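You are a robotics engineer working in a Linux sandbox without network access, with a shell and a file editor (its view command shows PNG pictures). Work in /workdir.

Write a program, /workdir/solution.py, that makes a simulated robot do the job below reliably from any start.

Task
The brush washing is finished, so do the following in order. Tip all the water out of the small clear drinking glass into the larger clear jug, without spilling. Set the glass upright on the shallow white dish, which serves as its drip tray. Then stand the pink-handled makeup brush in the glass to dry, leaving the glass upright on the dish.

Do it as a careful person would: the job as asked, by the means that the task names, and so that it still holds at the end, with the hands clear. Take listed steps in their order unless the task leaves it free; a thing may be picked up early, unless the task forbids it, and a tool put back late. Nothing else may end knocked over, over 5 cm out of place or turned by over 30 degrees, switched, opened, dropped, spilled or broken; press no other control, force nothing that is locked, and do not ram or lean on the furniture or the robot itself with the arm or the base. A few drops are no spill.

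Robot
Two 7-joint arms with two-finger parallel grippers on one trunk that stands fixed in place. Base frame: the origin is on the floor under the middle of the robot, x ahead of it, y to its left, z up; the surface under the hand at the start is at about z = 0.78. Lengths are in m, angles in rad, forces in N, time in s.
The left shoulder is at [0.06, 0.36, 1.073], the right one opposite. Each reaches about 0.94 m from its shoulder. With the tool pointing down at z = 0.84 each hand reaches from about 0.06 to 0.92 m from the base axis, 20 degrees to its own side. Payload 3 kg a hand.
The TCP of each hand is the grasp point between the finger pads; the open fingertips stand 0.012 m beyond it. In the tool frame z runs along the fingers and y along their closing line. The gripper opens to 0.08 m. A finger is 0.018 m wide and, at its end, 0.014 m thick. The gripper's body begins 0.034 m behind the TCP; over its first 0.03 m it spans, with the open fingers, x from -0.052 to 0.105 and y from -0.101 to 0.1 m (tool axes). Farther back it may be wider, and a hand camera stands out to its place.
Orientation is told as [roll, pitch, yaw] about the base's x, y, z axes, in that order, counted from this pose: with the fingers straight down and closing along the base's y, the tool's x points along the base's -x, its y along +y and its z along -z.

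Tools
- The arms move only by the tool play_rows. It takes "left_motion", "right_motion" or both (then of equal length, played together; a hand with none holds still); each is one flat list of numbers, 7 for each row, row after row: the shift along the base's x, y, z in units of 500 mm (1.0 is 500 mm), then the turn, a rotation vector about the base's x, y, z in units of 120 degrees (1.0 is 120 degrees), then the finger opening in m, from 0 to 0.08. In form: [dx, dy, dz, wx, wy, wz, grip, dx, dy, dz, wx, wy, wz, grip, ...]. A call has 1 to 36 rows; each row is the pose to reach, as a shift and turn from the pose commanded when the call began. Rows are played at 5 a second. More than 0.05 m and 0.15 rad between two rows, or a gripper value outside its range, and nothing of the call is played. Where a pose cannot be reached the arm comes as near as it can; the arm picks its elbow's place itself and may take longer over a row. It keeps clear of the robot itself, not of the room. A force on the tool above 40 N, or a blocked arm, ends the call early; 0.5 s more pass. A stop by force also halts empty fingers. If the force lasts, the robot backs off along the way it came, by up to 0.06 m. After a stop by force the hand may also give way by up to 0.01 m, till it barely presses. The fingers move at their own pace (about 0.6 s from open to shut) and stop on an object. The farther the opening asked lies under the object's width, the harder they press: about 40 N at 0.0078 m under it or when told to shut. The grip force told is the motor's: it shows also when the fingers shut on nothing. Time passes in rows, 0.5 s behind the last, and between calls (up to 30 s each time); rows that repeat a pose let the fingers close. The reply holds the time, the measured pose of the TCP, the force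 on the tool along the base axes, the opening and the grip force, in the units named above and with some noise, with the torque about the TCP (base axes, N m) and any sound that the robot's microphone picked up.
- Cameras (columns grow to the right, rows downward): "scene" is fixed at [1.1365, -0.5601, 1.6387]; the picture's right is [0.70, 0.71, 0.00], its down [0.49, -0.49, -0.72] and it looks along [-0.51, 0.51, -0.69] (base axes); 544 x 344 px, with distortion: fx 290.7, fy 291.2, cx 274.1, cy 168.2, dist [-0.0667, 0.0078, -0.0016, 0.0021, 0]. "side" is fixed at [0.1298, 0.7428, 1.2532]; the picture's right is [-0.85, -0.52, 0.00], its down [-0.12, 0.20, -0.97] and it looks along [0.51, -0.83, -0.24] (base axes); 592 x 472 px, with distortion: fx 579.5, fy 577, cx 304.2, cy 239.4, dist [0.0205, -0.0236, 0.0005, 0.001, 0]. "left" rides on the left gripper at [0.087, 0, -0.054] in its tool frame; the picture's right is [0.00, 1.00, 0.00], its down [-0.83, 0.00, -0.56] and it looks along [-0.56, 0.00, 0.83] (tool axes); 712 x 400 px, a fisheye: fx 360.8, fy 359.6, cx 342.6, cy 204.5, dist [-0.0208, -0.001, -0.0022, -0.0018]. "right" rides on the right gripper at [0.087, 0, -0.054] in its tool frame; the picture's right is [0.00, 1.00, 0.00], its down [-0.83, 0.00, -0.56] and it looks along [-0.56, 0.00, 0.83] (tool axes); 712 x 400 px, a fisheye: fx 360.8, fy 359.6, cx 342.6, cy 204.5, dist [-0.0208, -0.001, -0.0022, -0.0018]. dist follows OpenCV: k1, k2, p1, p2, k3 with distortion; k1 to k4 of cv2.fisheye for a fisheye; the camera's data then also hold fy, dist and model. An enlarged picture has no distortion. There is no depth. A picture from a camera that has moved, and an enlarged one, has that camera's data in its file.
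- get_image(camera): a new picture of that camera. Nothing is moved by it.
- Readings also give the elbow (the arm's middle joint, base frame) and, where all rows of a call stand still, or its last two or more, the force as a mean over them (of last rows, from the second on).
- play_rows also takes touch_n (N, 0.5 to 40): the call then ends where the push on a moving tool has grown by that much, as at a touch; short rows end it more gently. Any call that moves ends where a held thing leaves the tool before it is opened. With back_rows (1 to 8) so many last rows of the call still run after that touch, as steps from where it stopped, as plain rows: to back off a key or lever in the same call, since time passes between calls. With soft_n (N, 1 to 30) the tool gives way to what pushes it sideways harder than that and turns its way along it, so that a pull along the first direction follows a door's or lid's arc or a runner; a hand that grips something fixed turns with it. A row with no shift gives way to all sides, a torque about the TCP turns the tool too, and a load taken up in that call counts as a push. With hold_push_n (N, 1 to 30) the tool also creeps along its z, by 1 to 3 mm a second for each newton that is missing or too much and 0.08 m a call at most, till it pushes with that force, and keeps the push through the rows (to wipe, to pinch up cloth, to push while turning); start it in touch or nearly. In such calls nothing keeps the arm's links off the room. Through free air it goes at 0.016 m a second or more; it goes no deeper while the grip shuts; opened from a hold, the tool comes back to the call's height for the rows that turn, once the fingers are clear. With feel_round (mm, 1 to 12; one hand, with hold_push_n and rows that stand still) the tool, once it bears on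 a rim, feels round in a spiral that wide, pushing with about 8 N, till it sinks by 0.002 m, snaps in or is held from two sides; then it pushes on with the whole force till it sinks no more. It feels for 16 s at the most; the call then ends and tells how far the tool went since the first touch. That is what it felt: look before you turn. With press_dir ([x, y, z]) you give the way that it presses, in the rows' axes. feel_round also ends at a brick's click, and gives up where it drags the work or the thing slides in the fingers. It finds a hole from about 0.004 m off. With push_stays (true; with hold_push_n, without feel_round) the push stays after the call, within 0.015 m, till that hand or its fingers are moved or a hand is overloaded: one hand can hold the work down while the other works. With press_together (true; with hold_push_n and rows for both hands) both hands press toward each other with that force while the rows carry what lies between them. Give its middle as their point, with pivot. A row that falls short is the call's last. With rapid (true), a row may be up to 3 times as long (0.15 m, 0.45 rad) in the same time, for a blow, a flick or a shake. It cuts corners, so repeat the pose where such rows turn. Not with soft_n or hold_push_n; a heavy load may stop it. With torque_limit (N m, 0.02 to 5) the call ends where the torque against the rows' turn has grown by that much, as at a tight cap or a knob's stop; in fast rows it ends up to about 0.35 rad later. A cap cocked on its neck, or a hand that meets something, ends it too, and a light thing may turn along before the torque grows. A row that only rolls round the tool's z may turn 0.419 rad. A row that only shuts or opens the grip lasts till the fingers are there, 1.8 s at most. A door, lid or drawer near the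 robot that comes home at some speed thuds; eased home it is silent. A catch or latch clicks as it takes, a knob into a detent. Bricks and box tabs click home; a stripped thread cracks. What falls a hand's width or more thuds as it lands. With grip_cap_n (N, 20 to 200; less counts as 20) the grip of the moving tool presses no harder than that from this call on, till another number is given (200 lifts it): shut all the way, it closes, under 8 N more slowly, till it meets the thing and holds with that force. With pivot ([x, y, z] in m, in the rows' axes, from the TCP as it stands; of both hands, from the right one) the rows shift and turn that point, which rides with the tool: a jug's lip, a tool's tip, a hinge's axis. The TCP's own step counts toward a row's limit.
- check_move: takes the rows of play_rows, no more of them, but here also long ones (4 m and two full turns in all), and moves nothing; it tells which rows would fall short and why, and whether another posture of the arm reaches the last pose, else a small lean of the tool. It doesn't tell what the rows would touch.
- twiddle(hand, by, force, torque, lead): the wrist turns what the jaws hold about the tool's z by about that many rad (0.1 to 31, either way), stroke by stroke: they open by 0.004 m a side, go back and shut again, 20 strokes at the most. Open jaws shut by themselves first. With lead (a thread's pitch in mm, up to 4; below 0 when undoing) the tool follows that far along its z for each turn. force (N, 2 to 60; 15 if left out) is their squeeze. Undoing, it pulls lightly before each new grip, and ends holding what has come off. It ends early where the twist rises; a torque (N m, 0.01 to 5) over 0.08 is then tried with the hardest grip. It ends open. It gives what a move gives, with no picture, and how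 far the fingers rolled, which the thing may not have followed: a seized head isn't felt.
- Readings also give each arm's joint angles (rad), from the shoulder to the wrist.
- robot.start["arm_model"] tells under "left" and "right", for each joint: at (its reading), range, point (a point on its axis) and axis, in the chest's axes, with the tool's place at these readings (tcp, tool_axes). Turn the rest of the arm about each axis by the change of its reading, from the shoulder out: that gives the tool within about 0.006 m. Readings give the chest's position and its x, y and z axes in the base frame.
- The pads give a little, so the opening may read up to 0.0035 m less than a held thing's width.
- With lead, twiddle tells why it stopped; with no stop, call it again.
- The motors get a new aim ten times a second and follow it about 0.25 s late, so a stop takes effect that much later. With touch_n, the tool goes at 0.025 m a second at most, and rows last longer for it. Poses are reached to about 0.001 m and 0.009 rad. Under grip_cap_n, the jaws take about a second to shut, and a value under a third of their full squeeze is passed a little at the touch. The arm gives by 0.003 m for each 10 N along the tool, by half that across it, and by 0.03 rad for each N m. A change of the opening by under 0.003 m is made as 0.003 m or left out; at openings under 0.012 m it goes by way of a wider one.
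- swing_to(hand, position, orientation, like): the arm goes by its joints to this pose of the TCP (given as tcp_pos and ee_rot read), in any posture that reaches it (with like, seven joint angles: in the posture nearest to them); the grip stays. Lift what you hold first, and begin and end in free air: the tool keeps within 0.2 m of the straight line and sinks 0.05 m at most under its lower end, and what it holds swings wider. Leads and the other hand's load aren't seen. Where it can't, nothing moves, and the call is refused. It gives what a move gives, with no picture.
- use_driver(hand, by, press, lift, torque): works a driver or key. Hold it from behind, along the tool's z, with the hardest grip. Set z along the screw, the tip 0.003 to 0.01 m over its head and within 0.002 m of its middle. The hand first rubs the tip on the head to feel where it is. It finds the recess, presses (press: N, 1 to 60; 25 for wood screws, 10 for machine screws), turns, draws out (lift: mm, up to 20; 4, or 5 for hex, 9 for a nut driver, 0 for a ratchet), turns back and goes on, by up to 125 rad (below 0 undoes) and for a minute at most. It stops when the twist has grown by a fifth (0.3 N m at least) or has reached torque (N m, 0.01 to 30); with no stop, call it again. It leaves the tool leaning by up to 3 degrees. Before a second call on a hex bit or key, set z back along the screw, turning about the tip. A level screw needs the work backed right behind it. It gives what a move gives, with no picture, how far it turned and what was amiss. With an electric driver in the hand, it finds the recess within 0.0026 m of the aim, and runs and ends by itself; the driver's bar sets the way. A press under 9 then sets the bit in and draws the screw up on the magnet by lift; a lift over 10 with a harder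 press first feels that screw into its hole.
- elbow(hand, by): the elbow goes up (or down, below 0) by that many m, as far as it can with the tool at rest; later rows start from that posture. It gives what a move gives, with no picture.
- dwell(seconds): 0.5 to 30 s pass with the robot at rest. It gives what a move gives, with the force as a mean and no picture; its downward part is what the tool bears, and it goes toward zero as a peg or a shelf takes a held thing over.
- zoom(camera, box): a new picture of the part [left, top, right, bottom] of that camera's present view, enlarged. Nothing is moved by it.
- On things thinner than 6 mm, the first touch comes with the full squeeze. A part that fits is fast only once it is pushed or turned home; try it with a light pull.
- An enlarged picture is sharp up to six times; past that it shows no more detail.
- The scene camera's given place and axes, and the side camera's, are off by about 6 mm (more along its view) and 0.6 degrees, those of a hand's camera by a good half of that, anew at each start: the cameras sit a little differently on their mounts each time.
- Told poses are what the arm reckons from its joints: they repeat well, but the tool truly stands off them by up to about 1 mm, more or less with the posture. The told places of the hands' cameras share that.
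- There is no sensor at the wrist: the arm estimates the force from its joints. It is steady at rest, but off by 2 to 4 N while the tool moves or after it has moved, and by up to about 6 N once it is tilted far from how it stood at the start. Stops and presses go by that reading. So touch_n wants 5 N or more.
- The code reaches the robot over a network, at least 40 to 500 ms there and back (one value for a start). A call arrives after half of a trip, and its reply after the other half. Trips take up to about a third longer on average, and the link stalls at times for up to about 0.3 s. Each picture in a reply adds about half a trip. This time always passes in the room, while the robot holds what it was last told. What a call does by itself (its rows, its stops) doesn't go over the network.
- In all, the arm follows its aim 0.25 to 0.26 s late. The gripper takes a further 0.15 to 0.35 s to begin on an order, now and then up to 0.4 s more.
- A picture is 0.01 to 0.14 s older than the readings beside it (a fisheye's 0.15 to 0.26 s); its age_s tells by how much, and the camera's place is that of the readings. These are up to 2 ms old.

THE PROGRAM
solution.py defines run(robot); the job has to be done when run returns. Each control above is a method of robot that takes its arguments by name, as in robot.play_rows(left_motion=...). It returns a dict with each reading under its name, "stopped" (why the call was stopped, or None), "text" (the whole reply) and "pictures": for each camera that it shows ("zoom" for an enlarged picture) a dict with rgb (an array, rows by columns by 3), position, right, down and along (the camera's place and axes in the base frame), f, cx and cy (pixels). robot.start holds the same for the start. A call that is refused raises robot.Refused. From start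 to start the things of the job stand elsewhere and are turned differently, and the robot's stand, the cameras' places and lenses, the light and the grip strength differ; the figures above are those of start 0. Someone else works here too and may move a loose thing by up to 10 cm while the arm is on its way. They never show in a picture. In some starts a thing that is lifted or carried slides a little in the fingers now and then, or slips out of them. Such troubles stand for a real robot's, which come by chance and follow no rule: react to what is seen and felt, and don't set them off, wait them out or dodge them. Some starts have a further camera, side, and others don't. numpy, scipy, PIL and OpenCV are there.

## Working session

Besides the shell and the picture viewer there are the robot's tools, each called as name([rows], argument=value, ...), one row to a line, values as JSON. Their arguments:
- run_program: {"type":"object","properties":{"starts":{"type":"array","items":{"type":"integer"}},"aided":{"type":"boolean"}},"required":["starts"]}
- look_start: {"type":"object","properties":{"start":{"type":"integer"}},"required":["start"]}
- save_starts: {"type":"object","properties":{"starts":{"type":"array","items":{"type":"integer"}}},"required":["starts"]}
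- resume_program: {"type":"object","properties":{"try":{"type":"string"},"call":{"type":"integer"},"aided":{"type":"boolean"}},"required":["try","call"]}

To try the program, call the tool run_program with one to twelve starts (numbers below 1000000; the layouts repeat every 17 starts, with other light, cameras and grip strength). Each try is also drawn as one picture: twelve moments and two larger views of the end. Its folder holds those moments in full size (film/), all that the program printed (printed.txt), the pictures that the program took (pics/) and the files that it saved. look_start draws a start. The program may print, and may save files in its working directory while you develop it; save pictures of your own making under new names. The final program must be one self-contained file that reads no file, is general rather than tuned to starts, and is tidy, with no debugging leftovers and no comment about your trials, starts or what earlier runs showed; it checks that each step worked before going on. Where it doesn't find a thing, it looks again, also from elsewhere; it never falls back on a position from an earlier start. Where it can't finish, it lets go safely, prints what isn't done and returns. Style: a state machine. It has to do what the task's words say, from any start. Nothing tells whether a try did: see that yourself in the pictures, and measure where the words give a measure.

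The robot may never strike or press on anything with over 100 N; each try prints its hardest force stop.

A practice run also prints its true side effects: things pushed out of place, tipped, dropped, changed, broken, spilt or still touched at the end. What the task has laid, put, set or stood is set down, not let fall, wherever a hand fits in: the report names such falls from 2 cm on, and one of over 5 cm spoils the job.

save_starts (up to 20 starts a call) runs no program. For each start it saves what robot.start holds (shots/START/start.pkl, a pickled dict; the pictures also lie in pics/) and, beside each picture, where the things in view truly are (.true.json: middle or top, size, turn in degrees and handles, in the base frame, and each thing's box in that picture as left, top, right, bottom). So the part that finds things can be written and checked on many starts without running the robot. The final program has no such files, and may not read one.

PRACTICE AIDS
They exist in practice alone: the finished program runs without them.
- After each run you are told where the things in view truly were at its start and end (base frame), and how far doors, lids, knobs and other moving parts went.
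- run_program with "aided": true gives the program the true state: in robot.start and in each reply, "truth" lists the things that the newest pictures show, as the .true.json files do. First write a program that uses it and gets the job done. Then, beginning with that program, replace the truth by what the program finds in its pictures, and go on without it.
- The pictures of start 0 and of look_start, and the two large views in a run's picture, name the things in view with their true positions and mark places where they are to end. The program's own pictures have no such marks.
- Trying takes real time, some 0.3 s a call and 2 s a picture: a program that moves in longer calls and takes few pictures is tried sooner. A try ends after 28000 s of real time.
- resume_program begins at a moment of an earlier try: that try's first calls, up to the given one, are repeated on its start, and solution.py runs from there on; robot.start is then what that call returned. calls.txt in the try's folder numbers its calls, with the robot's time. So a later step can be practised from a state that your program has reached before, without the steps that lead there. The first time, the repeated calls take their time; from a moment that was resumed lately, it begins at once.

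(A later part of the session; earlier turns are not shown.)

```bash
cd /workdir && ls && ls dev src && wc -l src/*.py && cat dev/build.sh
```

```text
dev
pics
runs
shots
solution.py
src
start0
dev:
across.py
build.sh
common.py
data.py
ev.py
ev1.py
explore.py
falsefit.py
g.sh
hooks.py
kin.py
last.sh
lg.py
mc.py
meas.py
model.py
moved.py
proto1.py
proto_base.py
sheet.py
slid.py
stats.py
stub_job.py
t_depth.py
t_grip.py
t_heel.py
t_lift.py
t_slip.py
tbuild.py
trouble.py
v0.py
v1.py
v2.py

src:
a_head.py
b_arm.py
c_view.py
d_find.py
e_job.py
  128 src/a_head.py
  350 src/b_arm.py
  154 src/c_view.py
  225 src/d_find.py
  569 src/e_job.py
 1426 total
#!/bin/bash
cd /workdir
if [ "$1" = final ]; then cat src/a_head.py src/c_view.py src/d_find.py src/b_arm.py src/e_job.py | grep -v '#DEV' > solution.py
else cat src/a_head.py src/c_view.py src/d_find.py src/b_arm.py src/e_job.py dev/hooks.py > solution.py; fi
python -c "import ast;ast.parse(open('solution.py').read())" && wc -l solution.py
```

```bash
cd /workdir && cat src/a_head.py src/e_job.py
```

```text
"""Empty the glass into the jug, set it on the dish and stand the pink brush in it.

The hand nearer to the glass takes it from the side, tips it over the jug and sets it on the dish;
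if the dish is out of its reach, it sets the glass down on the way for the other hand to take on.
The hand nearer to the brush takes it by its ferrule and stands it in the glass, bristles up.
Things are found by fitting their shapes to the pictures of the hand cameras.
Lengths are in m, angles in rad, places in the base frame.
"""
from collections import Counter
from enum import Enum, auto
from functools import cached_property
from typing import NamedTuple

import cv2
import numpy as np
from scipy import ndimage
from scipy.spatial.transform import Rotation

# ---------------------------------------------------------------------------------------------
# Sizes of the things
# ---------------------------------------------------------------------------------------------

TABLE = 0.78
GLASS_HEIGHT, GLASS_RIM, GLASS_FOOT, GLASS_FLOOR = 0.095, 0.039, 0.034, 0.007
JUG_HEIGHT, JUG_RIM, JUG_FOOT, JUG_HANDLE = 0.145, 0.060, 0.052, 0.095
DISH_HEIGHT, DISH_RIM, DISH_FLOOR = 0.024, 0.055, 0.008
BRUSH_LENGTH, BRUSH_HANDLE, BRUSH_LEVEL, BRUSH_SLOPE = 0.173, 0.096, 0.010, 0.09

# ---------------------------------------------------------------------------------------------
# Geometry. A pose is a pair: position and rotation matrix (the tool's axes as columns).
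# ---------------------------------------------------------------------------------------------

UP = np.array([0.0, 0.0, 1.0])
FINGERS_DOWN = np.diag([-1.0, 1.0, -1.0])
rad = np.radians


def unit(v):
    return np.asarray(v, float) / np.linalg.norm(v)


def at(place, z):
    return np.array([place[0], place[1], z])


def apart(a, b):
    """Horizontal distance of two places."""
    return float(np.hypot(a[0] - b[0], a[1] - b[1]))


def clear_of(spots, discs):
    """Those of the spots that lie outside all of the discs (middle, radius)."""
    return spots[[all(apart(spot, middle) > radius for middle, radius in discs) for spot in spots]]


def heading(yaw):
    return np.stack([np.cos(yaw), np.sin(yaw), np.zeros_like(yaw)], -1)


def bearing(way):
    return np.arctan2(way[..., 1], way[..., 0])


def aim(yaw, dip):
    """Tool axes with the fingers pointing toward yaw, dip below level, and the camera on top."""
    z = heading(yaw) * np.cos(dip) - UP * np.sin(dip)
    x = heading(yaw) * np.sin(dip) + UP * np.cos(dip)
    return np.column_stack([x, np.cross(z, x), z])


def turn_between(start, end):
    return Rotation.from_matrix(end @ np.swapaxes(start, -1, -2)).as_rotvec()


def raised(pose, by):
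    return pose[0] + by * UP, pose[1]


def backed(pose, by):
    return pose[0] - by * pose[1][:, 2], pose[1]


def blend(a, b, shares):
    """Poses at the given shares of the straight way from pose a to pose b."""
    turns = Rotation.from_rotvec(np.outer(shares, turn_between(a[1], b[1]))).as_matrix()
    return [(a[0] + s * (b[0] - a[0]), t @ a[1]) for s, t in zip(shares, turns)]


def steps_between(a, b, step, swing):
    far = np.linalg.norm(b[0] - a[0]) / step
    return max(1, int(np.ceil(max(far, np.linalg.norm(turn_between(a[1], b[1])) / swing))))


class Hold(NamedTuple):
    """How a long thing sits in the fingers: its base (tool frame), and the hand's dip when it is upright."""
    base: np.ndarray
    dip: float
    length: float
    radius: float

    @classmethod
    def of(cls, tool, base, up, length, radius):
        up = up @ tool[1]
        return cls((base - tool[0]) @ tool[1], np.arctan2(-up[2], up[0]), length, radius)

    @property
    def up(self):
        return np.array([np.cos(self.dip), 0, -np.sin(self.dip)])

    @property
    def top(self):
        return self.base + self.length * self.up

    @property
    def balls(self):
        along = np.linspace(self.radius, self.length - self.radius, 4)[:, None]
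        return np.c_[self.base + along * self.up, np.full(4, self.radius)]

    def tool(self, base, yaw, lean):
        """Tool pose that has the thing's base at a place, leaning toward yaw."""
        axes = aim(yaw, self.dip + lean)
        return base - axes @ self.base, axes


# The glass is held against the palm, as low as the gripper's body allows: its wall widens above the pads.
GLASS_HOLD = Hold(np.array([0.008, 0, -0.041]) @ aim(0.0, rad(17)), rad(17), GLASS_HEIGHT, GLASS_RIM)


# ---------------------------------------------------------------------------------------------
# What is known of the table
# ---------------------------------------------------------------------------------------------

THINGS = ("jug", "dish", "glass", "brush")
MOVED = 0.02  # a thing that is seen so far from its place calls for a new plan
CENTRED = 0.016  # so near to the middle of the dish, the glass stands on its floor


class Scene:
    """Where the things stand. A thing has no place while it is held or has yet to be found."""

    def __init__(self):
        self.places, self.last_places = {}, {}
        self.brush_way = self.handle = None
        self.clutter = np.zeros((0, 2))
        self.poured = self.brush_stood = False

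    def over_dish(self, place, within):
        return "dish" in self.places and apart(place, self.places["dish"]) < within

    @property
    def glass_set(self):
        return self.poured and "glass" in self.places and self.over_dish(self.places["glass"], CENTRED)

    def outline(self, name):
        return {"jug": JUG, "dish": DISH, "glass": EMPTY_GLASS if self.poured else FULL_GLASS}[name]

    def find(self, view, name, around, reach):
        if name == "brush":
            return find_lying_brush(view, around, reach)
        floor = DISH_FLOOR if name == "glass" and self.poured and self.over_dish(around, DISH_RIM) else 0
        return self.outline(name).find(view, at(around, TABLE + floor), reach)

    def search(self, view, name, ahead, misses):
        """Look for a missing thing; for a round one near its last place, since other things are round too."""
        if name in self.last_places and name != "brush":
            return self.find(view, name, self.last_places[name], 0.15 + 0.06 * misses)
        return self.find(view, name, ahead, 0.38)

    def note(self, name, sighting):
        if name == "brush":
            self.brush_way = sighting.way
        if name == "jug" and (name not in self.places or apart(sighting.place, self.places[name]) > MOVED):
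            self.handle = None
        self.places[name] = sighting.place

    def forget(self, *names):
        for name in names:
            if name in self.places:
                self.last_places[name] = self.places.pop(name)

    def strike(self, view, name):
        if name in self.places and name != "brush":
            self.outline(name).strike(view, self.places[name])

    def follow(self, view, name):
        """The best fit of the thing at its place. Raises the alarm if it shows far more clearly beside it."""
        known = self.places[name]
        near, rival = (self.find(view, name, known, reach) for reach in (0.01, 0.13))
        fits = [fit for fit in (near, rival) if apart(fit.place, known) <= MOVED]
        here = max(fits, key=lambda fit: fit.clarity, default=Sighting())
        if rival.clarity > max(1, 1.25 * here.clarity) and apart(rival.place, known) < 0.14:
            self.note(name, rival)
            raise Setback(f"the {name} is not where it was seen")
        return here

    def confirm(self, view, *names, least=0.5):
        """Take the places of the named things anew from the picture; they have to be about where they were."""
        for name in THINGS:
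            if name in names:
                sighting = self.follow(view, name)
                if sighting.clarity < least:
                    self.forget(name)
                    raise Setback(f"the {name} is not to be seen")
                self.note(name, sighting)
            elif name == "jug":
                self.follow(view, name)
            self.strike(view, name)

    def confirm_glass_on_dish(self, view, least=0.5):
        """If the picture doesn't show the glass on the dish, both are to be looked for anew."""
        try:
            self.confirm(view, "dish", "glass", least=least)
            if not self.glass_set:
                raise Setback("the glass does not stand in the middle of the dish")
        except Setback:
            self.forget("dish", "glass")
            raise

    def along_brush(self):
        return [self.places["brush"] + along * self.brush_way for along in np.linspace(-0.04, 0.11, 6)]

    def note_clutter(self, views):
        """Note where other things stand; the things of the job aren't among them."""
        spots = find_clutter(views, min(place[0] for place in self.places.values()))
        own = [(self.places[name], 0.075) for name in ("jug", "dish", "glass")]
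        self.clutter = clear_of(spots, own + [(place, 0.04) for place in self.along_brush()])

    def free_spots(self):
        """Places between the other things that have room for the glass."""
        places = np.array(list(self.places.values()))
        (front, right, _), (back, left, _) = places.min(0), places.max(0) + 0.001
        spots = lattice(np.arange(front, back, 0.02), np.arange(right, left, 0.02), [TABLE]).reshape(-1, 3)
        taken = [(self.places["jug"], 0.15), (self.places["dish"], 0.13)]
        taken += [(place, 0.13) for place in self.along_brush()] + [(place, 0.1) for place in self.clutter]
        return clear_of(spots, taken)

    def posts(self, but=None):
        """Upright cylinders (x, y, radius, top) that the arms keep clear of."""
        places = {name: place for name, place in self.places.items() if name != but}
        posts = []
        if "glass" in places:
            height = BRUSH_LENGTH if self.brush_stood else GLASS_HEIGHT
            posts.append((*places["glass"][:2], GLASS_RIM, places["glass"][2] + height))
        if "jug" in places:
            top = TABLE + JUG_HEIGHT
            if self.handle is None:
                posts.append((*places["jug"][:2], JUG_HANDLE + 0.008, top))
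            else:
                posts += [(*places["jug"][:2], JUG_RIM + 0.015, top), (*self.handle[:2], 0.02, top)]
        if "dish" in places:
            posts.append((*places["dish"][:2], DISH_RIM, TABLE + DISH_HEIGHT))
        if "brush" in places:
            posts += [(*place[:2], 0.02, place[2] + 0.015) for place in self.along_brush()]
        return posts

    def clutter_near(self, poses):
        """Posts for the other things round the lowest of the poses, if the hand comes down among them."""
        lowest = min((pose[0] for pose in poses), key=lambda position: position[2])
        near = np.linalg.norm(self.clutter - lowest[:2], axis=1) < 0.28
        return [(*spot, 0.01, TABLE + 0.05) for spot in self.clutter[near]] if lowest[2] < TABLE + 0.2 else []


# ---------------------------------------------------------------------------------------------
# The job
# ---------------------------------------------------------------------------------------------

SURVEY_HEIGHT, FREE_HEIGHT = TABLE + 0.44, TABLE + 0.245
SURVEY_STATIONS = [(0.5, 0.24), (0.5, -0.24), (0.33, 0.24), (0.33, -0.24), (0.55, -0.02), (0.6, 0.4), (0.6, -0.4)]
BRUSH_GRIP, BRUSH_OPENING = 0.114, 0.048  # the grip is on the ferrule, so far from the handle's tip
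CAMERA_PLACE, CAMERA_SLANT = np.array([0.087, 0.0, -0.054]), rad(34)  # in the tool frame
TILT_READY, TILT_DRAINED = rad(40), rad(112)
MOST_SETBACKS = 5  # in any one state


class State(Enum):
    SURVEY = auto()
    TAKE_GLASS = auto()
    POUR = auto()
    PASS_GLASS = auto()
    SET_GLASS = auto()
    TAKE_BRUSH = auto()
    STAND_BRUSH = auto()
    CHECK = auto()
    SET_GLASS_BACK = auto()
    LAY_BRUSH_BACK = auto()
    RECOVER = auto()
    GIVE_UP = auto()
    END = auto()


def lookout(place, yaw):
    """Pose from which a hand that will come toward yaw sees the place from above."""
    return at(place, TABLE + 0.26) - 0.1 * heading(yaw), aim(yaw, rad(35))


def viewing(point, yaw, dip, distance):
    """Pose, with the fingers aimed so, that has the point in the middle of the hand's picture."""
    axes = aim(yaw, dip)
    return point - distance * aim(yaw, dip + CAMERA_SLANT)[:, 2] - axes @ CAMERA_PLACE, axes


class Job:
    """The state machine. Each state is a method that checks its own work and returns the next state."""

    def __init__(self, robot):
        self.scene = Scene()
        self.places = self.scene.places
        readings = dict(robot.start)
        self.left, self.right = (Hand(robot, side, readings, self.scene) for side in ("left", "right"))
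        self.left.other, self.right.other = self.right, self.left
        self.brush_hand = self.right
        self.setbacks = Counter()
        self.tippings = 0
        self.surveyed = self.glass_passed = False

    @property
    def glass_hand(self):
        return self.brush_hand.other

    @property
    def grip_spoilt(self):
        """Whether the glass has slid too far in the fingers to be poured from."""
        hold = self.glass_hand.hold
        return hold and not self.scene.poured and np.linalg.norm(hold.top - GLASS_HOLD.top) > 0.02

    def hand_near(self, place):
        return self.left if place[1] > 0 else self.right

    def run(self):
        state = State.SURVEY
        while state is not State.END:
            try:
                state = getattr(self, state.name.lower())()
            except Setback as setback:
                print(f"{state.name}: {setback}")
                self.setbacks[state] += 1
                state = State.RECOVER if self.setbacks[state] < MOST_SETBACKS else State.GIVE_UP

    def missing(self):
        settled = {"glass": self.glass_hand.hold, "brush": self.brush_hand.hold or self.scene.brush_stood}
        return [name for name in THINGS if name not in self.places and not settled.get(name)]

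    def next_step(self):
        if self.brush_hand.hold and not self.scene.glass_set:
            return State.LAY_BRUSH_BACK
        if self.grip_spoilt:
            return State.SET_GLASS_BACK
        if self.missing():
            return State.SURVEY
        if self.glass_hand.hold:
            return State.SET_GLASS if self.scene.poured else State.POUR
        if self.scene.brush_stood:
            return State.CHECK
        if not self.scene.glass_set:
            return State.TAKE_GLASS
        return State.STAND_BRUSH if self.brush_hand.hold else State.TAKE_BRUSH

    def watch(self, hand, point, slope, distance):
        """Take the hand to where its camera looks down on the point from that arm's own side."""
        options = []
        for aside in rad(np.arange(-40, 41, 10)):
            yaw = aside - hand.sign * rad(80)
            for turned, dip in ((yaw, slope), (yaw + np.pi, np.pi - slope)):
                options.append((yaw, abs(aside), [viewing(point, turned, dip - CAMERA_SLANT, distance)]))
        hand.go_to(options)

    def watch_dish(self):
< truncated lines 368-389 >
            ahead = np.add(station, (0.14, 0))
            for name in THINGS:
                if name in seen:
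                    seen[name].append(self.scene.search(views[-1], name, ahead, self.setbacks[State.SURVEY]))
                    best = best_borne_out(seen[name])
                    if best.clarity > LEAST_CLARITY:
                        self.scene.note(name, best)
                self.scene.strike(views[-1], name)
            clear = all(best_borne_out(sightings).clarity > 1.1 for sightings in seen.values())
            if clear and len(views) >= 2 and not self.setbacks:
                break
        if "jug" in seen and "jug" in self.places:
            self.scene.handle = find_handle(views, self.places["jug"])
        if self.missing():
            raise Setback(f"not found: {', '.join(self.missing())}")
        if not self.surveyed:
            self.scene.note_clutter(views[:2])
            self.brush_hand = self.hand_near(self.places["glass"]).other
            self.surveyed = True
        return self.next_step()

    def take_glass(self):
        """Take the glass from the side, looking at it again and again on the way."""
        hand = self.glass_hand
        if not self.glass_passed:
            self.watch_dish()

        def way(yaw):
            grip = GLASS_HOLD.tool(self.places["glass"], yaw, 0)
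            above, ready = lookout(self.places["glass"], yaw), backed(grip, 0.065)
            return [above, *blend(above, ready, [0.5]), ready, grip]

        def whole_way(yaw, turn):
            # The grip has to leave the wrist a way to pour, too.
            pouring = [] if self.scene.poured else self.pouring_way(GLASS_HOLD, yaw + turn)
            return [*way(yaw), raised(way(yaw)[3], 0.19), *pouring]

        options = [(yaw, 0.5 * abs(yaw + hand.sign * rad(40)) + 0.1 * abs(turn), whole_way(yaw, turn))
                   for yaw in hand.sign * rad(np.arange(-110, 41, 10)) for turn in rad([-90, -65, -30, 0, 30, 65, 90])]
        yaw = hand.go_to(options, "glass")
        for stage in (1, 2):
            self.scene.confirm(hand.look(), "glass")
            hand.glide(way(yaw)[stage])
        foot, grip = self.places["glass"], way(yaw)[3]
        self.scene.confirm(hand.look(), "glass")
        # From so low, the picture tells only how far to the side the glass is.
        across = grip[1][:, 1]
        grip = grip[0] + across * ((self.places["glass"] - foot) @ across), grip[1]
        self.places["glass"] = foot

        short = hand.feel(grip, 0.005, 7)
        outline = HELD_GLASS if self.scene.poured else HELD_FULL_GLASS
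        seen = find_held_glass(hand.look(), hand.pose, GLASS_HOLD, outline)
        if short > 0.004 or seen is None or np.linalg.norm(seen.top - GLASS_HOLD.top) > 0.012:
            hand.let_go(OPEN)
            raise Setback("the glass is not between the fingers")
        hand.take(GLASS_HOLD, 45, (0.066, 0.078))
        self.scene.forget("glass")
        hand.lift(FREE_HEIGHT)
        self.check_hold_on_glass(hand.look(), outline)
        self.insist_on_good_grip()
        return self.next_step()

    def pouring(self, hold, yaw, tilt):
        """Tool pose that has the glass tilted with its lip over the jug, just clear of the jug's rim."""
        hand, jug = self.glass_hand, self.places["jug"]
        # Into a far jug the glass is tipped partly sideways, which keeps the wrist within reach.
        toward = yaw - hand.sign * np.interp(apart(jug, hand.arm.shoulder), (0.74, 0.81), (0, rad(30)))
        height = TABLE + JUG_HEIGHT + max(0.016 + GLASS_HEIGHT * np.cos(tilt), 0.022)
        base = at(jug, height) - 0.01 * heading(toward) - aim(toward, tilt) @ [GLASS_HEIGHT, 0, GLASS_RIM]
        axes = aim(toward, tilt) @ aim(toward, 0).T @ aim(yaw, hold.dip)
        return base - axes @ hold.base, axes

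    def pouring_way(self, hold, yaw):
        ready, *tilted = (self.pouring(hold, yaw, tilt) for tilt in (TILT_READY, rad(75), TILT_DRAINED))
        beside = at(self.places["jug"], TABLE + 0.24) - 0.16 * heading(yaw), aim(yaw, rad(35))
        return [beside, raised(ready, 0.025), ready, *tilted]

    def tilt_to(self, yaw, tilt, pace):
        hand = self.glass_hand
        now = np.arccos(UP @ hand.pose[1] @ hand.hold.up)
        tilts = np.linspace(now, tilt, 2 + int(abs(tilt - now) / pace))[1:]
        hand.play([self.pouring(hand.hold, yaw, between) for between in tilts])
        hand.expect(self.pouring(hand.hold, yaw, tilt))

    def check_hold_on_glass(self, view, outline=HELD_GLASS):
        hand = self.glass_hand
        hand.hold = find_held_glass(view, hand.pose, hand.hold, outline) or hand.hold

    def insist_on_good_grip(self):
        if self.grip_spoilt:
            raise Setback("the glass has slid in the fingers")

    def pour(self):
        """Tip the glass slowly past level over the jug, and see that the water has left it."""
        hand = self.glass_hand
        now = bearing(hand.pose[1][:, 2])
        options = [(now + turn, 0.1 * abs(turn), [hand.pose, *self.pouring_way(hand.hold, now + turn)])
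                   for turn in rad(np.arange(-130, 131, 5))]
        yaw = hand.plan(options, from_here=True).label
        hand.glide(self.pouring_way(hand.hold, yaw)[0], GENTLE)
        self.scene.confirm(hand.look(), "jug")
        hand.glide(self.pouring_way(hand.hold, yaw)[1], GENTLE)
        ready, view = hand.pose, hand.look()
        self.check_hold_on_glass(view)
        self.insist_on_good_grip()
        self.scene.confirm(view, "jug")
        tint = water_tint(view, ready, hand.hold)
        hand.glide(self.pouring(hand.hold, yaw, TILT_READY), GENTLE)
        try:
            self.tilt_to(yaw, TILT_DRAINED, rad(2))
            hand.call("dwell", seconds=2)
        finally:
            self.tilt_to(yaw, TILT_READY, rad(4))
        hand.glide(ready)
        view = hand.look()
        self.check_hold_on_glass(view)
        self.tippings += 1
        # A tint that outlasts a second tipping is that of the glass itself.
        if self.tippings < 2 and water_tint(view, hand.pose, hand.hold) > max(tint - 0.02, 0.02):
            raise Setback("the glass does not look empty")
        self.scene.poured = True
        hand.glide(raised(ready, 0.05))
        return State.SET_GLASS

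    def setting_way(self, floor, rim, yaw):
        """The glass leans forward just enough for the heel to pass over, or else outside, a rim so high."""
        hold = self.glass_hand.hold
        wanting = rim + 0.003 - (HEEL - hold.base) @ hold.up
        lean = np.clip(min(wanting / (GLASS_FOOT + DISH_RIM), rad(20) - hold.dip), 0, rad(12))
        down = hold.tool(floor + GLASS_FOOT * np.sin(lean) * UP, yaw, lean)
        away = backed(down, 0.065)
        return [lookout(floor, yaw), raised(down, 0.04), down, away, raised(away, 0.17)]

    def pass_glass(self):
        """Set the empty glass down on the table, for the other hand to take it on to the dish."""
        hand = self.glass_hand
        self.glass_passed = True
        spots = sorted(self.scene.free_spots(), key=lambda spot: apart(spot, self.places["dish"]))[:16]
        if not spots:
            raise Setback("there is no free place for the glass")
        yaws = hand.sign * rad(np.arange(-60, 31, 10))
        spot, yaw = hand.go_to([((spot, yaw), 0, self.setting_way(spot, 0, yaw)) for spot in spots for yaw in yaws])
        self.check_hold_on_glass(hand.look())
        hand.glide(self.setting_way(spot, 0, yaw)[1])
        self.check_hold_on_glass(hand.look())
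        hand.lower(self.setting_way(spot, 0, yaw)[2], 0.006, 10)
        hand.let_go(OPEN)
        self.places["glass"], self.brush_hand = spot, hand
        hand.rise(FREE_HEIGHT)
        self.step_aside(hand)
        return self.next_step()

    def set_glass(self):
        """Set the glass down in the middle of the dish, while the other hand's camera watches."""
        hand, watcher = self.glass_hand, self.brush_hand
        self.watch_dish()
        self.scene.confirm(watcher.look(), "dish")

        def way(yaw):
            return self.setting_way(self.places["dish"] + DISH_FLOOR * UP, DISH_HEIGHT - DISH_FLOOR, yaw)

        yaws = hand.sign * rad(np.arange(-110, 61, 10))
        options = [(yaw, 0.1 * abs(yaw + hand.sign * rad(10)), way(yaw)) for yaw in yaws]
        cramped = self.setbacks[State.SET_GLASS] > 2 or hand.weigh(options, "dish").room < -0.005
        if cramped and not self.glass_passed:
            return State.PASS_GLASS
        yaw = hand.go_to(options, "dish")
        view = hand.look()
        self.check_hold_on_glass(view)
        self.scene.confirm(view, "dish")
        hand.glide(way(yaw)[1])
        self.check_hold_on_glass(hand.look())
        self.scene.follow(watcher.look(), "dish")
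        hand.lower(way(yaw)[2], 0.006, 10)
        hand.let_go(OPEN)
        self.places["glass"] = self.places["dish"] + DISH_FLOOR * UP
        hand.rise(FREE_HEIGHT)
        self.scene.confirm_glass_on_dish(watcher.look())
        return self.next_step()

    def take_brush(self):
        """Take the brush by its ferrule from above, with the hand's camera over the bristles."""
        hand = self.brush_hand = self.hand_near(self.places["brush"])
        self.watch_glass(hand.other)

        def way(dip):
            middle, along = self.places["brush"], self.scene.brush_way
            yaw, sight = bearing(along), middle + 0.02 * along
            height = TABLE + 0.002 + 0.012 * np.sin(dip) + 0.009 * abs(np.cos(dip))
            grip = at(middle + (BRUSH_GRIP - BRUSH_HANDLE / 2) * along, max(height, TABLE + 0.015)), aim(yaw, dip)
            return [viewing(sight, yaw, dip, 0.28), viewing(sight, yaw, dip, 0.165), raised(grip, 0.035), grip]

        dips = rad([100, 90, 80, 70])
        dip = hand.go_to([(dip, 5 * (dips[0] - dip) ** 2, way(dip)) for dip in dips], "brush")
        for stage in (1, 2):
            self.scene.confirm(hand.look(), "brush", least=1)
            hand.opening = BRUSH_OPENING
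            hand.glide(way(dip)[stage])
        grip = way(dip)[3]
        hand.feel(grip, 0.004, 7)
        tip = self.places["brush"] - BRUSH_HANDLE / 2 * self.scene.brush_way
        hold = Hold.of(hand.pose, tip, self.scene.brush_way, BRUSH_LENGTH, 0.02)
        hand.take(hold._replace(base=hold.base * [1, 0, 1]), 40, (0.012, 0.026))
        self.scene.forget("brush")
        hand.lift(FREE_HEIGHT)
        return State.STAND_BRUSH

    def stand_brush(self):
        """Lower the handle into the glass and let the brush lean on the rim, away from the hand."""
        hand, watcher = self.brush_hand, self.glass_hand
        self.watch_glass(watcher)
        self.scene.confirm_glass_on_dish(watcher.look())

        def way(yaw):
            # The handle goes in short of the middle, so that the heel passes outside the glass.
            glass, lean = self.places["glass"], np.clip(hand.hold.dip + rad(20), rad(3), rad(12))
            position, axes = hand.hold.tool(glass + GLASS_FLOOR * UP, yaw, lean)
            short = np.clip((position + axes @ HEEL - glass) @ heading(yaw) + GLASS_RIM + 0.008, 0.012, 0.021)
            down = at(position - short * heading(yaw), max(position[2], glass[2] + GLASS_HEIGHT + 0.022)), axes
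            away = backed(down, 0.065)
            return [raised(away, 0.17), raised(down, 0.115), down, away, raised(away, 0.12)]

        outward = bearing(self.places["glass"] - hand.arm.shoulder)
        turns = rad(np.arange(-80, 81, 10))
        yaw = hand.go_to([(outward + turn, 0.2 * abs(turn), way(outward + turn)) for turn in turns], "glass")
        for _ in range(2):  # on arrival, and again with the handle's tip over the glass
            view = watcher.look()
            hand.hold = find_held_brush(view, hand.pose, hand.hold) or hand.hold
            self.scene.confirm_glass_on_dish(view)
            hand.glide(way(yaw)[1])
        hand.lower(way(yaw)[2], 0.007, 5)
        hand.let_go(BRUSH_OPENING)
        self.scene.brush_stood = True
        hand.glide(raised(hand.pose, 0.12))
        return State.CHECK

    def check(self):
        """See with both cameras that the brush stands in the glass and the glass on the dish."""
        views = []
        for hand in (self.glass_hand, self.brush_hand):
            self.watch_glass(hand)
            views.append(hand.look())
        if not brush_stands(views, self.places["glass"]):
            self.scene.brush_stood = False
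            raise Setback("the brush does not stand in the glass")
        self.scene.confirm_glass_on_dish(views[0], least=0.4)
        print("Done: the water is in the jug, the glass on the dish and the brush in the glass.")
        return State.END

    def put_back(self, hand):
        """Set what the hand holds down where it was taken."""
        down = hand.taken_at
        if hand is self.glass_hand:
            down = self.setting_way(self.scene.last_places["glass"], 0, bearing(down[1][:, 2]))[2]
        if hand is self.brush_hand or self.scene.poured:
            hand.go_to([(None, 0, [raised(down, 0.19), down])])
        elif apart(hand.pose[0], down[0]) > 0.05:
            hand.glide(raised(hand.pose, 0.05), GENTLE)
            hand.glide(raised(down, 0.19), GENTLE)
        hand.glide(raised(down, 0.04), GENTLE / 2)
        hand.lower(down, 0.006, 7)
        hand.let_go(OPEN if hand is self.glass_hand else BRUSH_OPENING)
        hand.rise(FREE_HEIGHT)

    def set_glass_back(self):
        self.put_back(self.glass_hand)
        self.places["glass"] = self.scene.last_places["glass"]
        return self.next_step()

    def lay_brush_back(self):
        self.put_back(self.brush_hand)
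        return self.next_step()

    def regain(self, hand):
        """Find out whether the hand still has its load, and take it up into free air."""
        if hand.hold:
            hand.fingers(0)
            if not hand.grips:
                print(f"The {hand.side} hand has lost its load.")
                hand.hold = None
                self.scene.last_places["glass" if hand is self.glass_hand else "brush"] = hand.pose[0]
        hand.rise(FREE_HEIGHT)
        if not hand.hold and hand.opening != OPEN:
            hand.fingers(OPEN)

    def recover(self):
        self.regain(self.left)
        self.regain(self.right)
        return self.next_step()

    def give_up(self):
        for hand in (self.left, self.right):
            try:
                self.regain(hand)
                if hand.hold:
                    self.put_back(hand)
            except Setback as setback:
                print(f"The {hand.side} hand stays where it is: {setback}")
        steps = {"emptying the glass into the jug": self.scene.poured,
                 "setting the glass on the dish": self.scene.glass_set,
                 "standing the brush in the glass": self.scene.brush_stood}
        print("Not done:", "; ".join([step for step, done in steps.items() if not done] or ["the last check"]))
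        return State.END


def run(robot):
    Job(robot).run()
```

```bash
cd /workdir && cat src/c_view.py src/d_find.py
```

```text
# ---------------------------------------------------------------------------------------------
# Pictures
# ---------------------------------------------------------------------------------------------

# Edges of a finger pad with the gripper open: pairs of ends, in the tool frame.
PAD_EDGES = 0.001 * np.array([
    [(9.5, 37.5, 8.9), (9.5, 47.0, 9.7)], [(9.5, 48.7, 8.0), (9.5, 48.9, -3.0)],
    [(7.0, 48.7, -4.5), (-7.0, 48.7, -4.3)], [(-9.5, 47.5, -4.5), (-9.5, 41.5, -4.3)],
    [(-9.5, 40.2, -3.3), (-9.5, 40.2, 0.0)], [(-2.5, 37.3, 4.5), (2.0, 36.8, 7.0)]])


def blurred(image, pixels):
    return cv2.GaussianBlur(image.astype(np.float32), (0, 0), pixels)


def sample(image, pixels):
    """Values of the image at the pixels (..., n, 2); zero outside of it."""
    rows = pixels.reshape(-1, pixels.shape[-2], 2).astype(np.float32)
    values = [cv2.remap(image, rows[k:k + 30000], None, cv2.INTER_LINEAR) for k in range(0, len(rows), 30000)]
    return np.concatenate(values).reshape(pixels.shape[:-1] + image.shape[2:])


def lattice(*axes):
    return np.stack(np.meshgrid(*axes, indexing="ij"), -1)


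def climb(score, start, step, reach=1, halvings=5):
    """Maximise the score over a lattice round the start, then over ever finer ones."""
    best, step = np.array(start, float), np.array(step, float)
    reach = np.broadcast_to(reach, best.shape)
    for _ in range(60):
        trials = best + step * lattice(*[np.arange(-n, n + 1) for n in reach]).reshape(-1, len(best))
        values = score(trials)
        if values.max() > values[len(values) // 2]:
            best = trials[np.argmax(values)]
        elif halvings:
            step, halvings = step / 2, halvings - 1
        else:
            break
        reach = np.minimum(reach, 1)
    return best, float(values.max())


class View:
    """A fisheye picture with its camera, prepared for fitting shapes to it."""

    def __init__(self, picture, shift):
        self.rgb = picture["rgb"].astype(np.float32)
        self.log = np.log(self.rgb + 12)
        self.position = picture["position"] + shift
        axes = np.column_stack([picture["right"], picture["down"], picture["along"]])
        self.axes = Rotation.from_matrix(axes).as_matrix()
        self.focus = np.array([picture["f"], picture["fy"]])
        self.centre = np.array([picture["cx"], picture["cy"]])
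        self.lens = np.r_[picture["dist"][::-1], 1]
        self.blurred_edges = {}

    def project(self, points):
        ray = (points - self.position) @ self.axes
        off = np.hypot(ray[..., 0], ray[..., 1]) + 1e-9
        angle = np.minimum(np.arctan2(off, ray[..., 2]), 1.5)
        scale = angle * np.polyval(self.lens, angle ** 2) / off
        return self.centre + self.focus * ray[..., :2] * scale[..., None]

    def at(self, image, points):
        return sample(image, self.project(points))

    @cached_property
    def lit(self):
        """One where the picture shows something."""
        return (blurred(self.rgb.max(2), 3) > 15).astype(np.float32)

    @cached_property
    def edges(self):
        """Sharp edges of colourless things, as unit vectors at twice the angle of their normals."""
        usable = (self.lit > 0) & (self.rgb.max(2) < 250)
        square = power = 0
        for image, blur in ((self.log.mean(2), 1.0), (self.log[..., 0] - self.log[..., 2], 1.5)):
            down, right = np.gradient(blurred(image, blur) - blurred(image, 4.5 * blur))
            slope = right + 1j * down
            grain = np.percentile(np.abs(slope[usable]) ** 2, 25) + 1e-6 / blur ** 2
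            square, power = square + slope ** 2 / grain, power + np.abs(slope) ** 2 / grain
        gaudy = ndimage.binary_dilation(self.chroma > 0.5, iterations=3)
        field = 1.6 * square / (power + blurred(power, 2.5) + 6) * ~gaudy
        return np.dstack([field.real, field.imag])

    def support(self, points, tangents, blur):
        """How well the picture's edges run along a curve at each of its points (-1 to 1)."""
        if blur not in self.blurred_edges:
            self.blurred_edges[blur] = blurred(self.edges, blur)
        pixels = self.project(points)
        along = self.project(points + 0.0005 * tangents) - pixels
        twice = 2 * np.arctan2(along[..., 1], along[..., 0])
        field = sample(self.blurred_edges[blur], pixels)
        return -field[..., 0] * np.cos(twice) - field[..., 1] * np.sin(twice)

    def strike(self, points):
        """Rub out the edges along a curve that is accounted for."""
        kept = np.ones(self.rgb.shape[:2], np.uint8)
        cv2.polylines(kept, [np.round(self.project(points)).astype(np.int32)], False, 0, 4)
        self.edges *= kept[..., None]
        self.blurred_edges.clear()

    @cached_property
    def colours(self):
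        """Redness, blueness and lightness as log ratios to the white table top."""
        top = lattice(np.arange(0.3, 1.0, 0.02), np.arange(-0.6, 0.6, 0.02), [TABLE]).reshape(-1, 3)
        seen = self.at(self.log, top)
        seen = seen[seen.min(1) > 3]
        white = np.median(seen[seen.sum(1) >= np.percentile(seen.sum(1), 70)], 0)
        red, green, blue = np.moveaxis(self.log - white, 2, 0)
        return np.dstack([red - green, blue - green, (red + green + blue) / 3])

    @cached_property
    def chroma(self):
        return np.linalg.norm(blurred(self.colours[..., :2], 1.5), axis=2)

    @cached_property
    def bare(self):
        """One where the picture looks like the bare table top."""
        return ((self.chroma < 0.09) & (blurred(self.colours[..., 2], 1.5) > -0.45)).astype(np.float32)

    @cached_property
    def pink(self):
        redness, blueness, lightness = np.moveaxis(blurred(self.colours, 0.8), 2, 0)
        return np.clip(np.minimum(redness, 3 * blueness + 0.08) / 0.3, 0, 1) * (lightness > -1.1)

    @cached_property
    def dark(self):
        return np.clip(-self.colours[..., 2] - 0.3, 0, 1) * self.lit


def mount_error(view, pose):
    """How far the camera truly is from its told place (tool axes), judged by the open finger pads."""
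    along = PAD_EDGES[:, 1] - PAD_EDGES[:, 0]
    points = (PAD_EDGES[:, 0] + np.linspace(0, 1, 8)[:, None, None] * along).reshape(-1, 3)
    along = np.tile(along, (8, 1))
    points = pose[0] + np.r_[points, points * [1, -1, 1]] @ pose[1].T
    along = np.r_[along, along * [-1, 1, -1]] @ pose[1].T
    outward = (view.project(points + 0.01 * along) - view.project(points))[:, ::-1] * [1, -1]
    outward /= np.linalg.norm(outward, axis=1, keepdims=True)
    shift = np.zeros(3)
    for blur, reach in ((3, 8), (1.5, 1)):
        light = blurred(np.sqrt(view.rgb.mean(2)), blur)

        def contrast(shifts):
            pixels = view.project(points - (shifts @ pose[1].T)[:, None])
            step = sample(light, pixels + blur * outward) - sample(light, pixels - blur * outward)
            return np.arctan(step / 3).mean(1)

        shift, _ = climb(contrast, shift, 0.0015, reach)
    return shift


# ---------------------------------------------------------------------------------------------
# Finding things
# ---------------------------------------------------------------------------------------------

LEAST_CLARITY = 0.8  # of a thing whose place isn't known
FARTHEST = 0.86  # what stands farther ahead is out of the arms' working reach


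class Sighting(NamedTuple):
    """The best fit of a thing to a picture. From a clarity of one on, hardly anything else fits so well."""
    clarity: float = 0.0
    place: np.ndarray = None
    way: np.ndarray = None


def best_borne_out(sightings):
    """The clearest of the sightings at the place that most of them agree on."""
    def credit(one):
        alike = [other for other in sightings if apart(other.place, one.place) < 0.025]
        return sum(max(other.clarity - LEAST_CLARITY, 0) for other in alike), one.clarity

    return max(sightings, key=credit)


def circle(count):
    """Radial and tangential directions of a level circle."""
    radial = heading(np.linspace(0, 2 * np.pi, count, endpoint=False))
    return radial, np.cross(UP, radial)


def pitched(angles):
    return Rotation.from_rotvec(np.outer(angles, [0, 1, 0])).as_matrix()


class Outline:
    """Edges of a round thing: rings (weight, radius, possible heights), maybe a wall (foot, rim, height)."""

    def __init__(self, clear_score, rings, wall=None):
        self.clear_score, self.rings, self.wall = clear_score, rings, wall

    def clarity(self, view, feet, blur, count=48, axes=np.eye(3)):
        """How well the picture shows the thing with its foot at each of the places."""
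        turn = np.swapaxes(axes, -1, -2)
        radial, tangents = circle(count)
        weights, supports = [], []
        for weight, radius, *heights in self.rings:
            rings = [feet[:, None] + (radius * radial + z * UP) @ turn for z in heights]
            supports.append(np.max([view.support(r, tangents @ turn, blur).mean(1) for r in rings], 0))
            weights.append(weight)
        if self.wall:
            points, rise = self.sides(view, feet, count // 4)
            supports.append((view.support(points, rise, blur) * rise[..., 2]).mean(1))
            weights.append(0.5)
        return np.average(supports, 0, weights) / self.clear_score

    def sides(self, view, feet, count):
        """Points and directions of the two lines where the view grazes the wall."""
        foot, rim, height = self.wall
        eye = view.position - feet
        graze = (foot + (rim - foot) * eye[:, 2] / height) / np.hypot(eye[:, 0], eye[:, 1])
        radial = heading(bearing(eye)[:, None] + np.arccos(np.minimum(graze, 1))[:, None] * [-1, 1])
        radial = np.repeat(radial, count, 1)
        rise = (rim - foot) * radial + height * UP
        shares = np.tile(np.linspace(0.15, 0.95, count), 2)[:, None]
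        return feet[:, None] + foot * radial + shares * rise, rise / height * (graze < 0.9)[:, None, None]

    def find(self, view, around, reach):
        """Look for the thing, upright on the table, with its foot within reach of a place."""
        step = np.linalg.norm(view.position - around) / 110
        span = np.arange(-reach, reach, step)
        feet = around + lattice(span, span, [0.0])[:, :, 0]
        scores = self.clarity(view, feet.reshape(-1, 3), 2, 16).reshape(feet.shape[:2])
        peaks = ndimage.maximum_filter(scores, 5) == scores
        feet, scores = feet[peaks], scores[peaks]
        likely = self.plausible(view, feet)
        fits = [climb(lambda trials: self.clarity(view, trials, 1.2), foot, step / 2, (2, 2, 0), 3)
                for foot in feet[likely][np.argsort(-scores[likely])[:4]]]
        foot, clarity = max(fits, key=lambda fit: fit[1], default=(around, 0.0))
        return Sighting(clarity, foot)

    def plausible(self, view, feet):
        """Whether at each place something colourless stands on the table, within the arms' reach."""
        radial, (_, radius, height) = circle(24)[0], self.rings[0]
        mouth = radius * np.r_[0.4 * radial, 0.55 * radial, 0.7 * radial] + height * UP
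        colourless = view.at(view.chroma, feet[:, None] + mouth).mean(1) < 0.3
        on_table = view.at(view.bare, feet[:, None] + 0.085 * radial).mean(1) > 0.2
        return colourless & on_table & (feet[:, 0] < FARTHEST)

    def strike(self, view, foot):
        """Rub out the thing's edges, so that they aren't taken for those of another."""
        radial = heading(np.linspace(0, 2 * np.pi, 49))
        for _, radius, *heights in self.rings:
            for z in heights:
                view.strike(foot + radius * radial + z * UP)
        if self.wall:
            for side in np.split(self.sides(view, foot[None], 8)[0][0], 2):
                view.strike(side)


GLASS_WALL = (GLASS_FOOT, GLASS_RIM, GLASS_HEIGHT)
FULL_GLASS = Outline(0.43, [(1.3, 0.0385, 0.094), (0.4, 0.032, 0.021, 0.024, 0.027), (0.4, 0.033, 0.004)], GLASS_WALL)
EMPTY_GLASS = Outline(0.40, [(1.3, 0.0385, 0.094), (0.3, 0.032, 0.002)], GLASS_WALL)
HELD_GLASS = Outline(0.17, [(1, 0.0364, 0.095), (0.7, 0.0305, 0.006)])
HELD_FULL_GLASS = Outline(0.17, [*HELD_GLASS.rings, (0.5, 0.032, 0.021, 0.024, 0.027)])
JUG = Outline(0.39, [(1, 0.0585, 0.145), (0.7, 0.050, 0.033, 0.038, 0.043, 0.048), (0.7, 0.0515, 0.007)],
              (JUG_FOOT, JUG_RIM, JUG_HEIGHT))
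DISH = Outline(0.48, [(2, 0.0535, 0.023), (0.7, 0.030, 0.009)])


def find_handle(views, jug):
    """Place of the upright bar of the jug's handle, or None if the pictures leave it in doubt."""
    bars = jug + JUG_HANDLE * circle(72)[0]
    scores = 0
    for view in views:
        across = np.cross(UP, heading(bearing(bars - view.position)))
        for side in (-0.007, 0.007):
            points = (bars + side * across)[:, None] + np.linspace(0.035, 0.12, 12)[:, None] * UP
            scores = scores + view.support(points, UP, 1.2).mean(1)
        arm = jug + (bars - jug)[:, None] * np.linspace(0.7, 0.95, 6)[:, None] + 0.135 * UP
        scores = scores + view.support(arm, (bars - jug)[:, None] / JUG_HANDLE, 3).mean(1) * 2
    best = int(np.argmax(scores))
    rival = np.roll(scores, -best)[6:-5].max()
    return bars[best] if scores[best] > 1.4 * rival else None


def find_held_glass(view, tool, hold, outline):
    """How the glass sits now, since it may slide and pitch between the pads; None if it isn't seen."""
    def poses(trials):
        axes = pitched(np.pi / 2 + trials[:, 3])
        return trials[:, :3] - GLASS_HEIGHT * axes[..., 2], axes

    def score(trials, blur):
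        feet, axes = poses(trials)
        pitching = (trials[:, 3] - hold.dip) / 0.8
        return outline.clarity(view, tool[0] + feet @ tool[1].T, blur, 64, tool[1] @ axes) - pitching ** 2

    start = [GLASS_HOLD.top[0] / 2, 0, 0.004, hold.dip]
    fit, _ = climb(lambda trials: score(trials, 5), start, (0.002, 0, 0.002, 0.07), (17, 0, 12, 4), 2)
    fit, clarity = climb(lambda trials: score(trials, 3), fit, (0.0007, 0.0005, 0.0007, 0.015), 2, 2)
    return hold._replace(base=poses(fit[None])[0][0], dip=fit[3]) if clarity > 1 else None


def water_tint(view, tool, hold):
    """How blue the front of the held glass's floor looks, where water gathers as it leans forward."""
    spots = lattice(np.linspace(0.008, 0.022, 6), np.linspace(-0.014, 0.014, 9), [GLASS_FLOOR]).reshape(-1, 3)
    spots = hold.base + (spots * [-1, 1, 1]) @ pitched(np.pi / 2 + hold.dip)[0].T
    redness, blueness, _ = view.at(view.colours, tool[0] + spots @ tool[1].T).T
    return float(np.median(blueness - redness))


def find_clutter(views, front):
    """Places of the coloured or dark things that stand on the table, from so far ahead on."""
    spots = lattice(np.arange(front, 1.1, 0.005), np.arange(-0.75, 0.75, 0.005), [TABLE + 0.015])[:, :, 0]
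    seen, plain = np.zeros((2, *spots.shape[:2]), bool)
    for view in views:
        redness, blueness, lightness = np.moveaxis(view.at(view.colours, spots), 2, 0)
        shown = view.at(view.lit, spots) > 0.99
        seen |= shown
        plain |= shown & (redness < 0.2) & (blueness > -0.25) & (lightness > -0.8)
    return np.unique(np.round(spots[seen & ~plain][:, :2] / 0.02), axis=0) * 0.02


def brush_score(view, tips, ways, head_weight=0.5):
    """How well the picture shows the brush with the tip of its handle there and its bristles that way."""
    across = np.cross(ways, tips - view.position)
    across /= np.linalg.norm(across, axis=1, keepdims=True) + 1e-9

    def mean(image, along, aside):
        spots = lattice(along, aside).reshape(-1, 2)
        points = tips[:, None] + spots[:, :1] * ways[:, None] + spots[:, 1:] * across[:, None]
        return view.at(image, points).mean(1)

    handle = 0.002 + (BRUSH_HANDLE - 0.004) * np.linspace(0, 1, 24) ** 1.5
    past = np.linspace(0, 0.02, 6)
    pink = mean(view.pink, handle, [-0.003, 0, 0.003]) - mean(view.pink, handle[::2], [-0.012, 0.012])
    pink -= 0.7 * mean(view.pink, np.r_[-past, BRUSH_HANDLE + past], [0.0])
    head = mean(view.dark, BRUSH_HANDLE + np.linspace(0.04, 0.07, 4), [-0.008, 0, 0.008])
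    return pink * (1 + head_weight * head)


def find_lying_brush(view, around, reach):
    """Look for the brush on the table: the middle of its pink handle and the way to its bristles."""
    def score(trials):
        ways = heading(trials[:, 3]) + BRUSH_SLOPE * UP
        return brush_score(view, trials[:, :3] - BRUSH_HANDLE / 2 * ways, ways)

    span = np.arange(-reach, reach, 0.004)
    middles = at(around, TABLE + BRUSH_LEVEL) + lattice(span, span, [0.0]).reshape(-1, 3)
    middles = middles[np.argsort(-view.at(view.pink, middles[:, None])[:, 0])[:600]]
    yaws = rad(np.arange(0, 360, 7.5))
    trials = np.c_[np.repeat(middles, len(yaws), 0), np.tile(yaws, len(middles))]
    fit, value = climb(score, trials[np.argmax(score(trials))], (0.002, 0.002, 0, 0.04), (2, 2, 0, 2), 3)
    return Sighting(value / 0.75, fit[:3], unit(heading(fit[3]) + BRUSH_SLOPE * UP))


def find_held_brush(view, tool, hold):
    """How the brush sits now, since it may slide and pitch between the pads; None if it isn't seen."""
    def lines(trials):
        turns = pitched(trials[:, 2])
        ways = turns @ hold.up
        return turns @ hold.base + trials[:, :1] * ways + trials[:, 1:2] * np.cross(ways, [0, 1, 0]), ways

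    def score(trials):
        tips, ways = lines(trials)
        # One picture hardly tells depth, so of like fits the one nearest to the known hold wins.
        change = np.sum((trials / [0.06, 0.02, 0.9]) ** 2, 1)
        return brush_score(view, tool[0] + tips @ tool[1].T, ways @ tool[1].T, 0) - change

    fit, value = climb(score, np.zeros(3), (0.003, 0.003, 0.05), (10, 4, 10), 3)
    return hold._replace(base=lines(fit[None])[0][0], dip=hold.dip + fit[2]) if value > 0.35 else None


def brush_stands(views, glass):
    """Whether the pictures show the brush standing in the glass."""
    def score(trials):
        ways = np.c_[trials[:, 2:], np.ones(len(trials))]
        ways /= np.linalg.norm(ways, axis=1, keepdims=True)
        tips = glass + np.c_[trials[:, :2], np.full(len(trials), GLASS_FLOOR)]
        mouths = trials[:, :2] + (GLASS_HEIGHT - GLASS_FLOOR) * trials[:, 2:]
        inside = np.maximum(np.hypot(*trials[:, :2].T), np.hypot(*mouths.T)) < GLASS_RIM + 0.003
        return inside * np.min([brush_score(view, tips, ways) for view in views], 0)

    return climb(score, np.zeros(4), (0.008, 0.008, 0.12, 0.12), (4, 4, 6, 6), 3)[1] > 0.15
```

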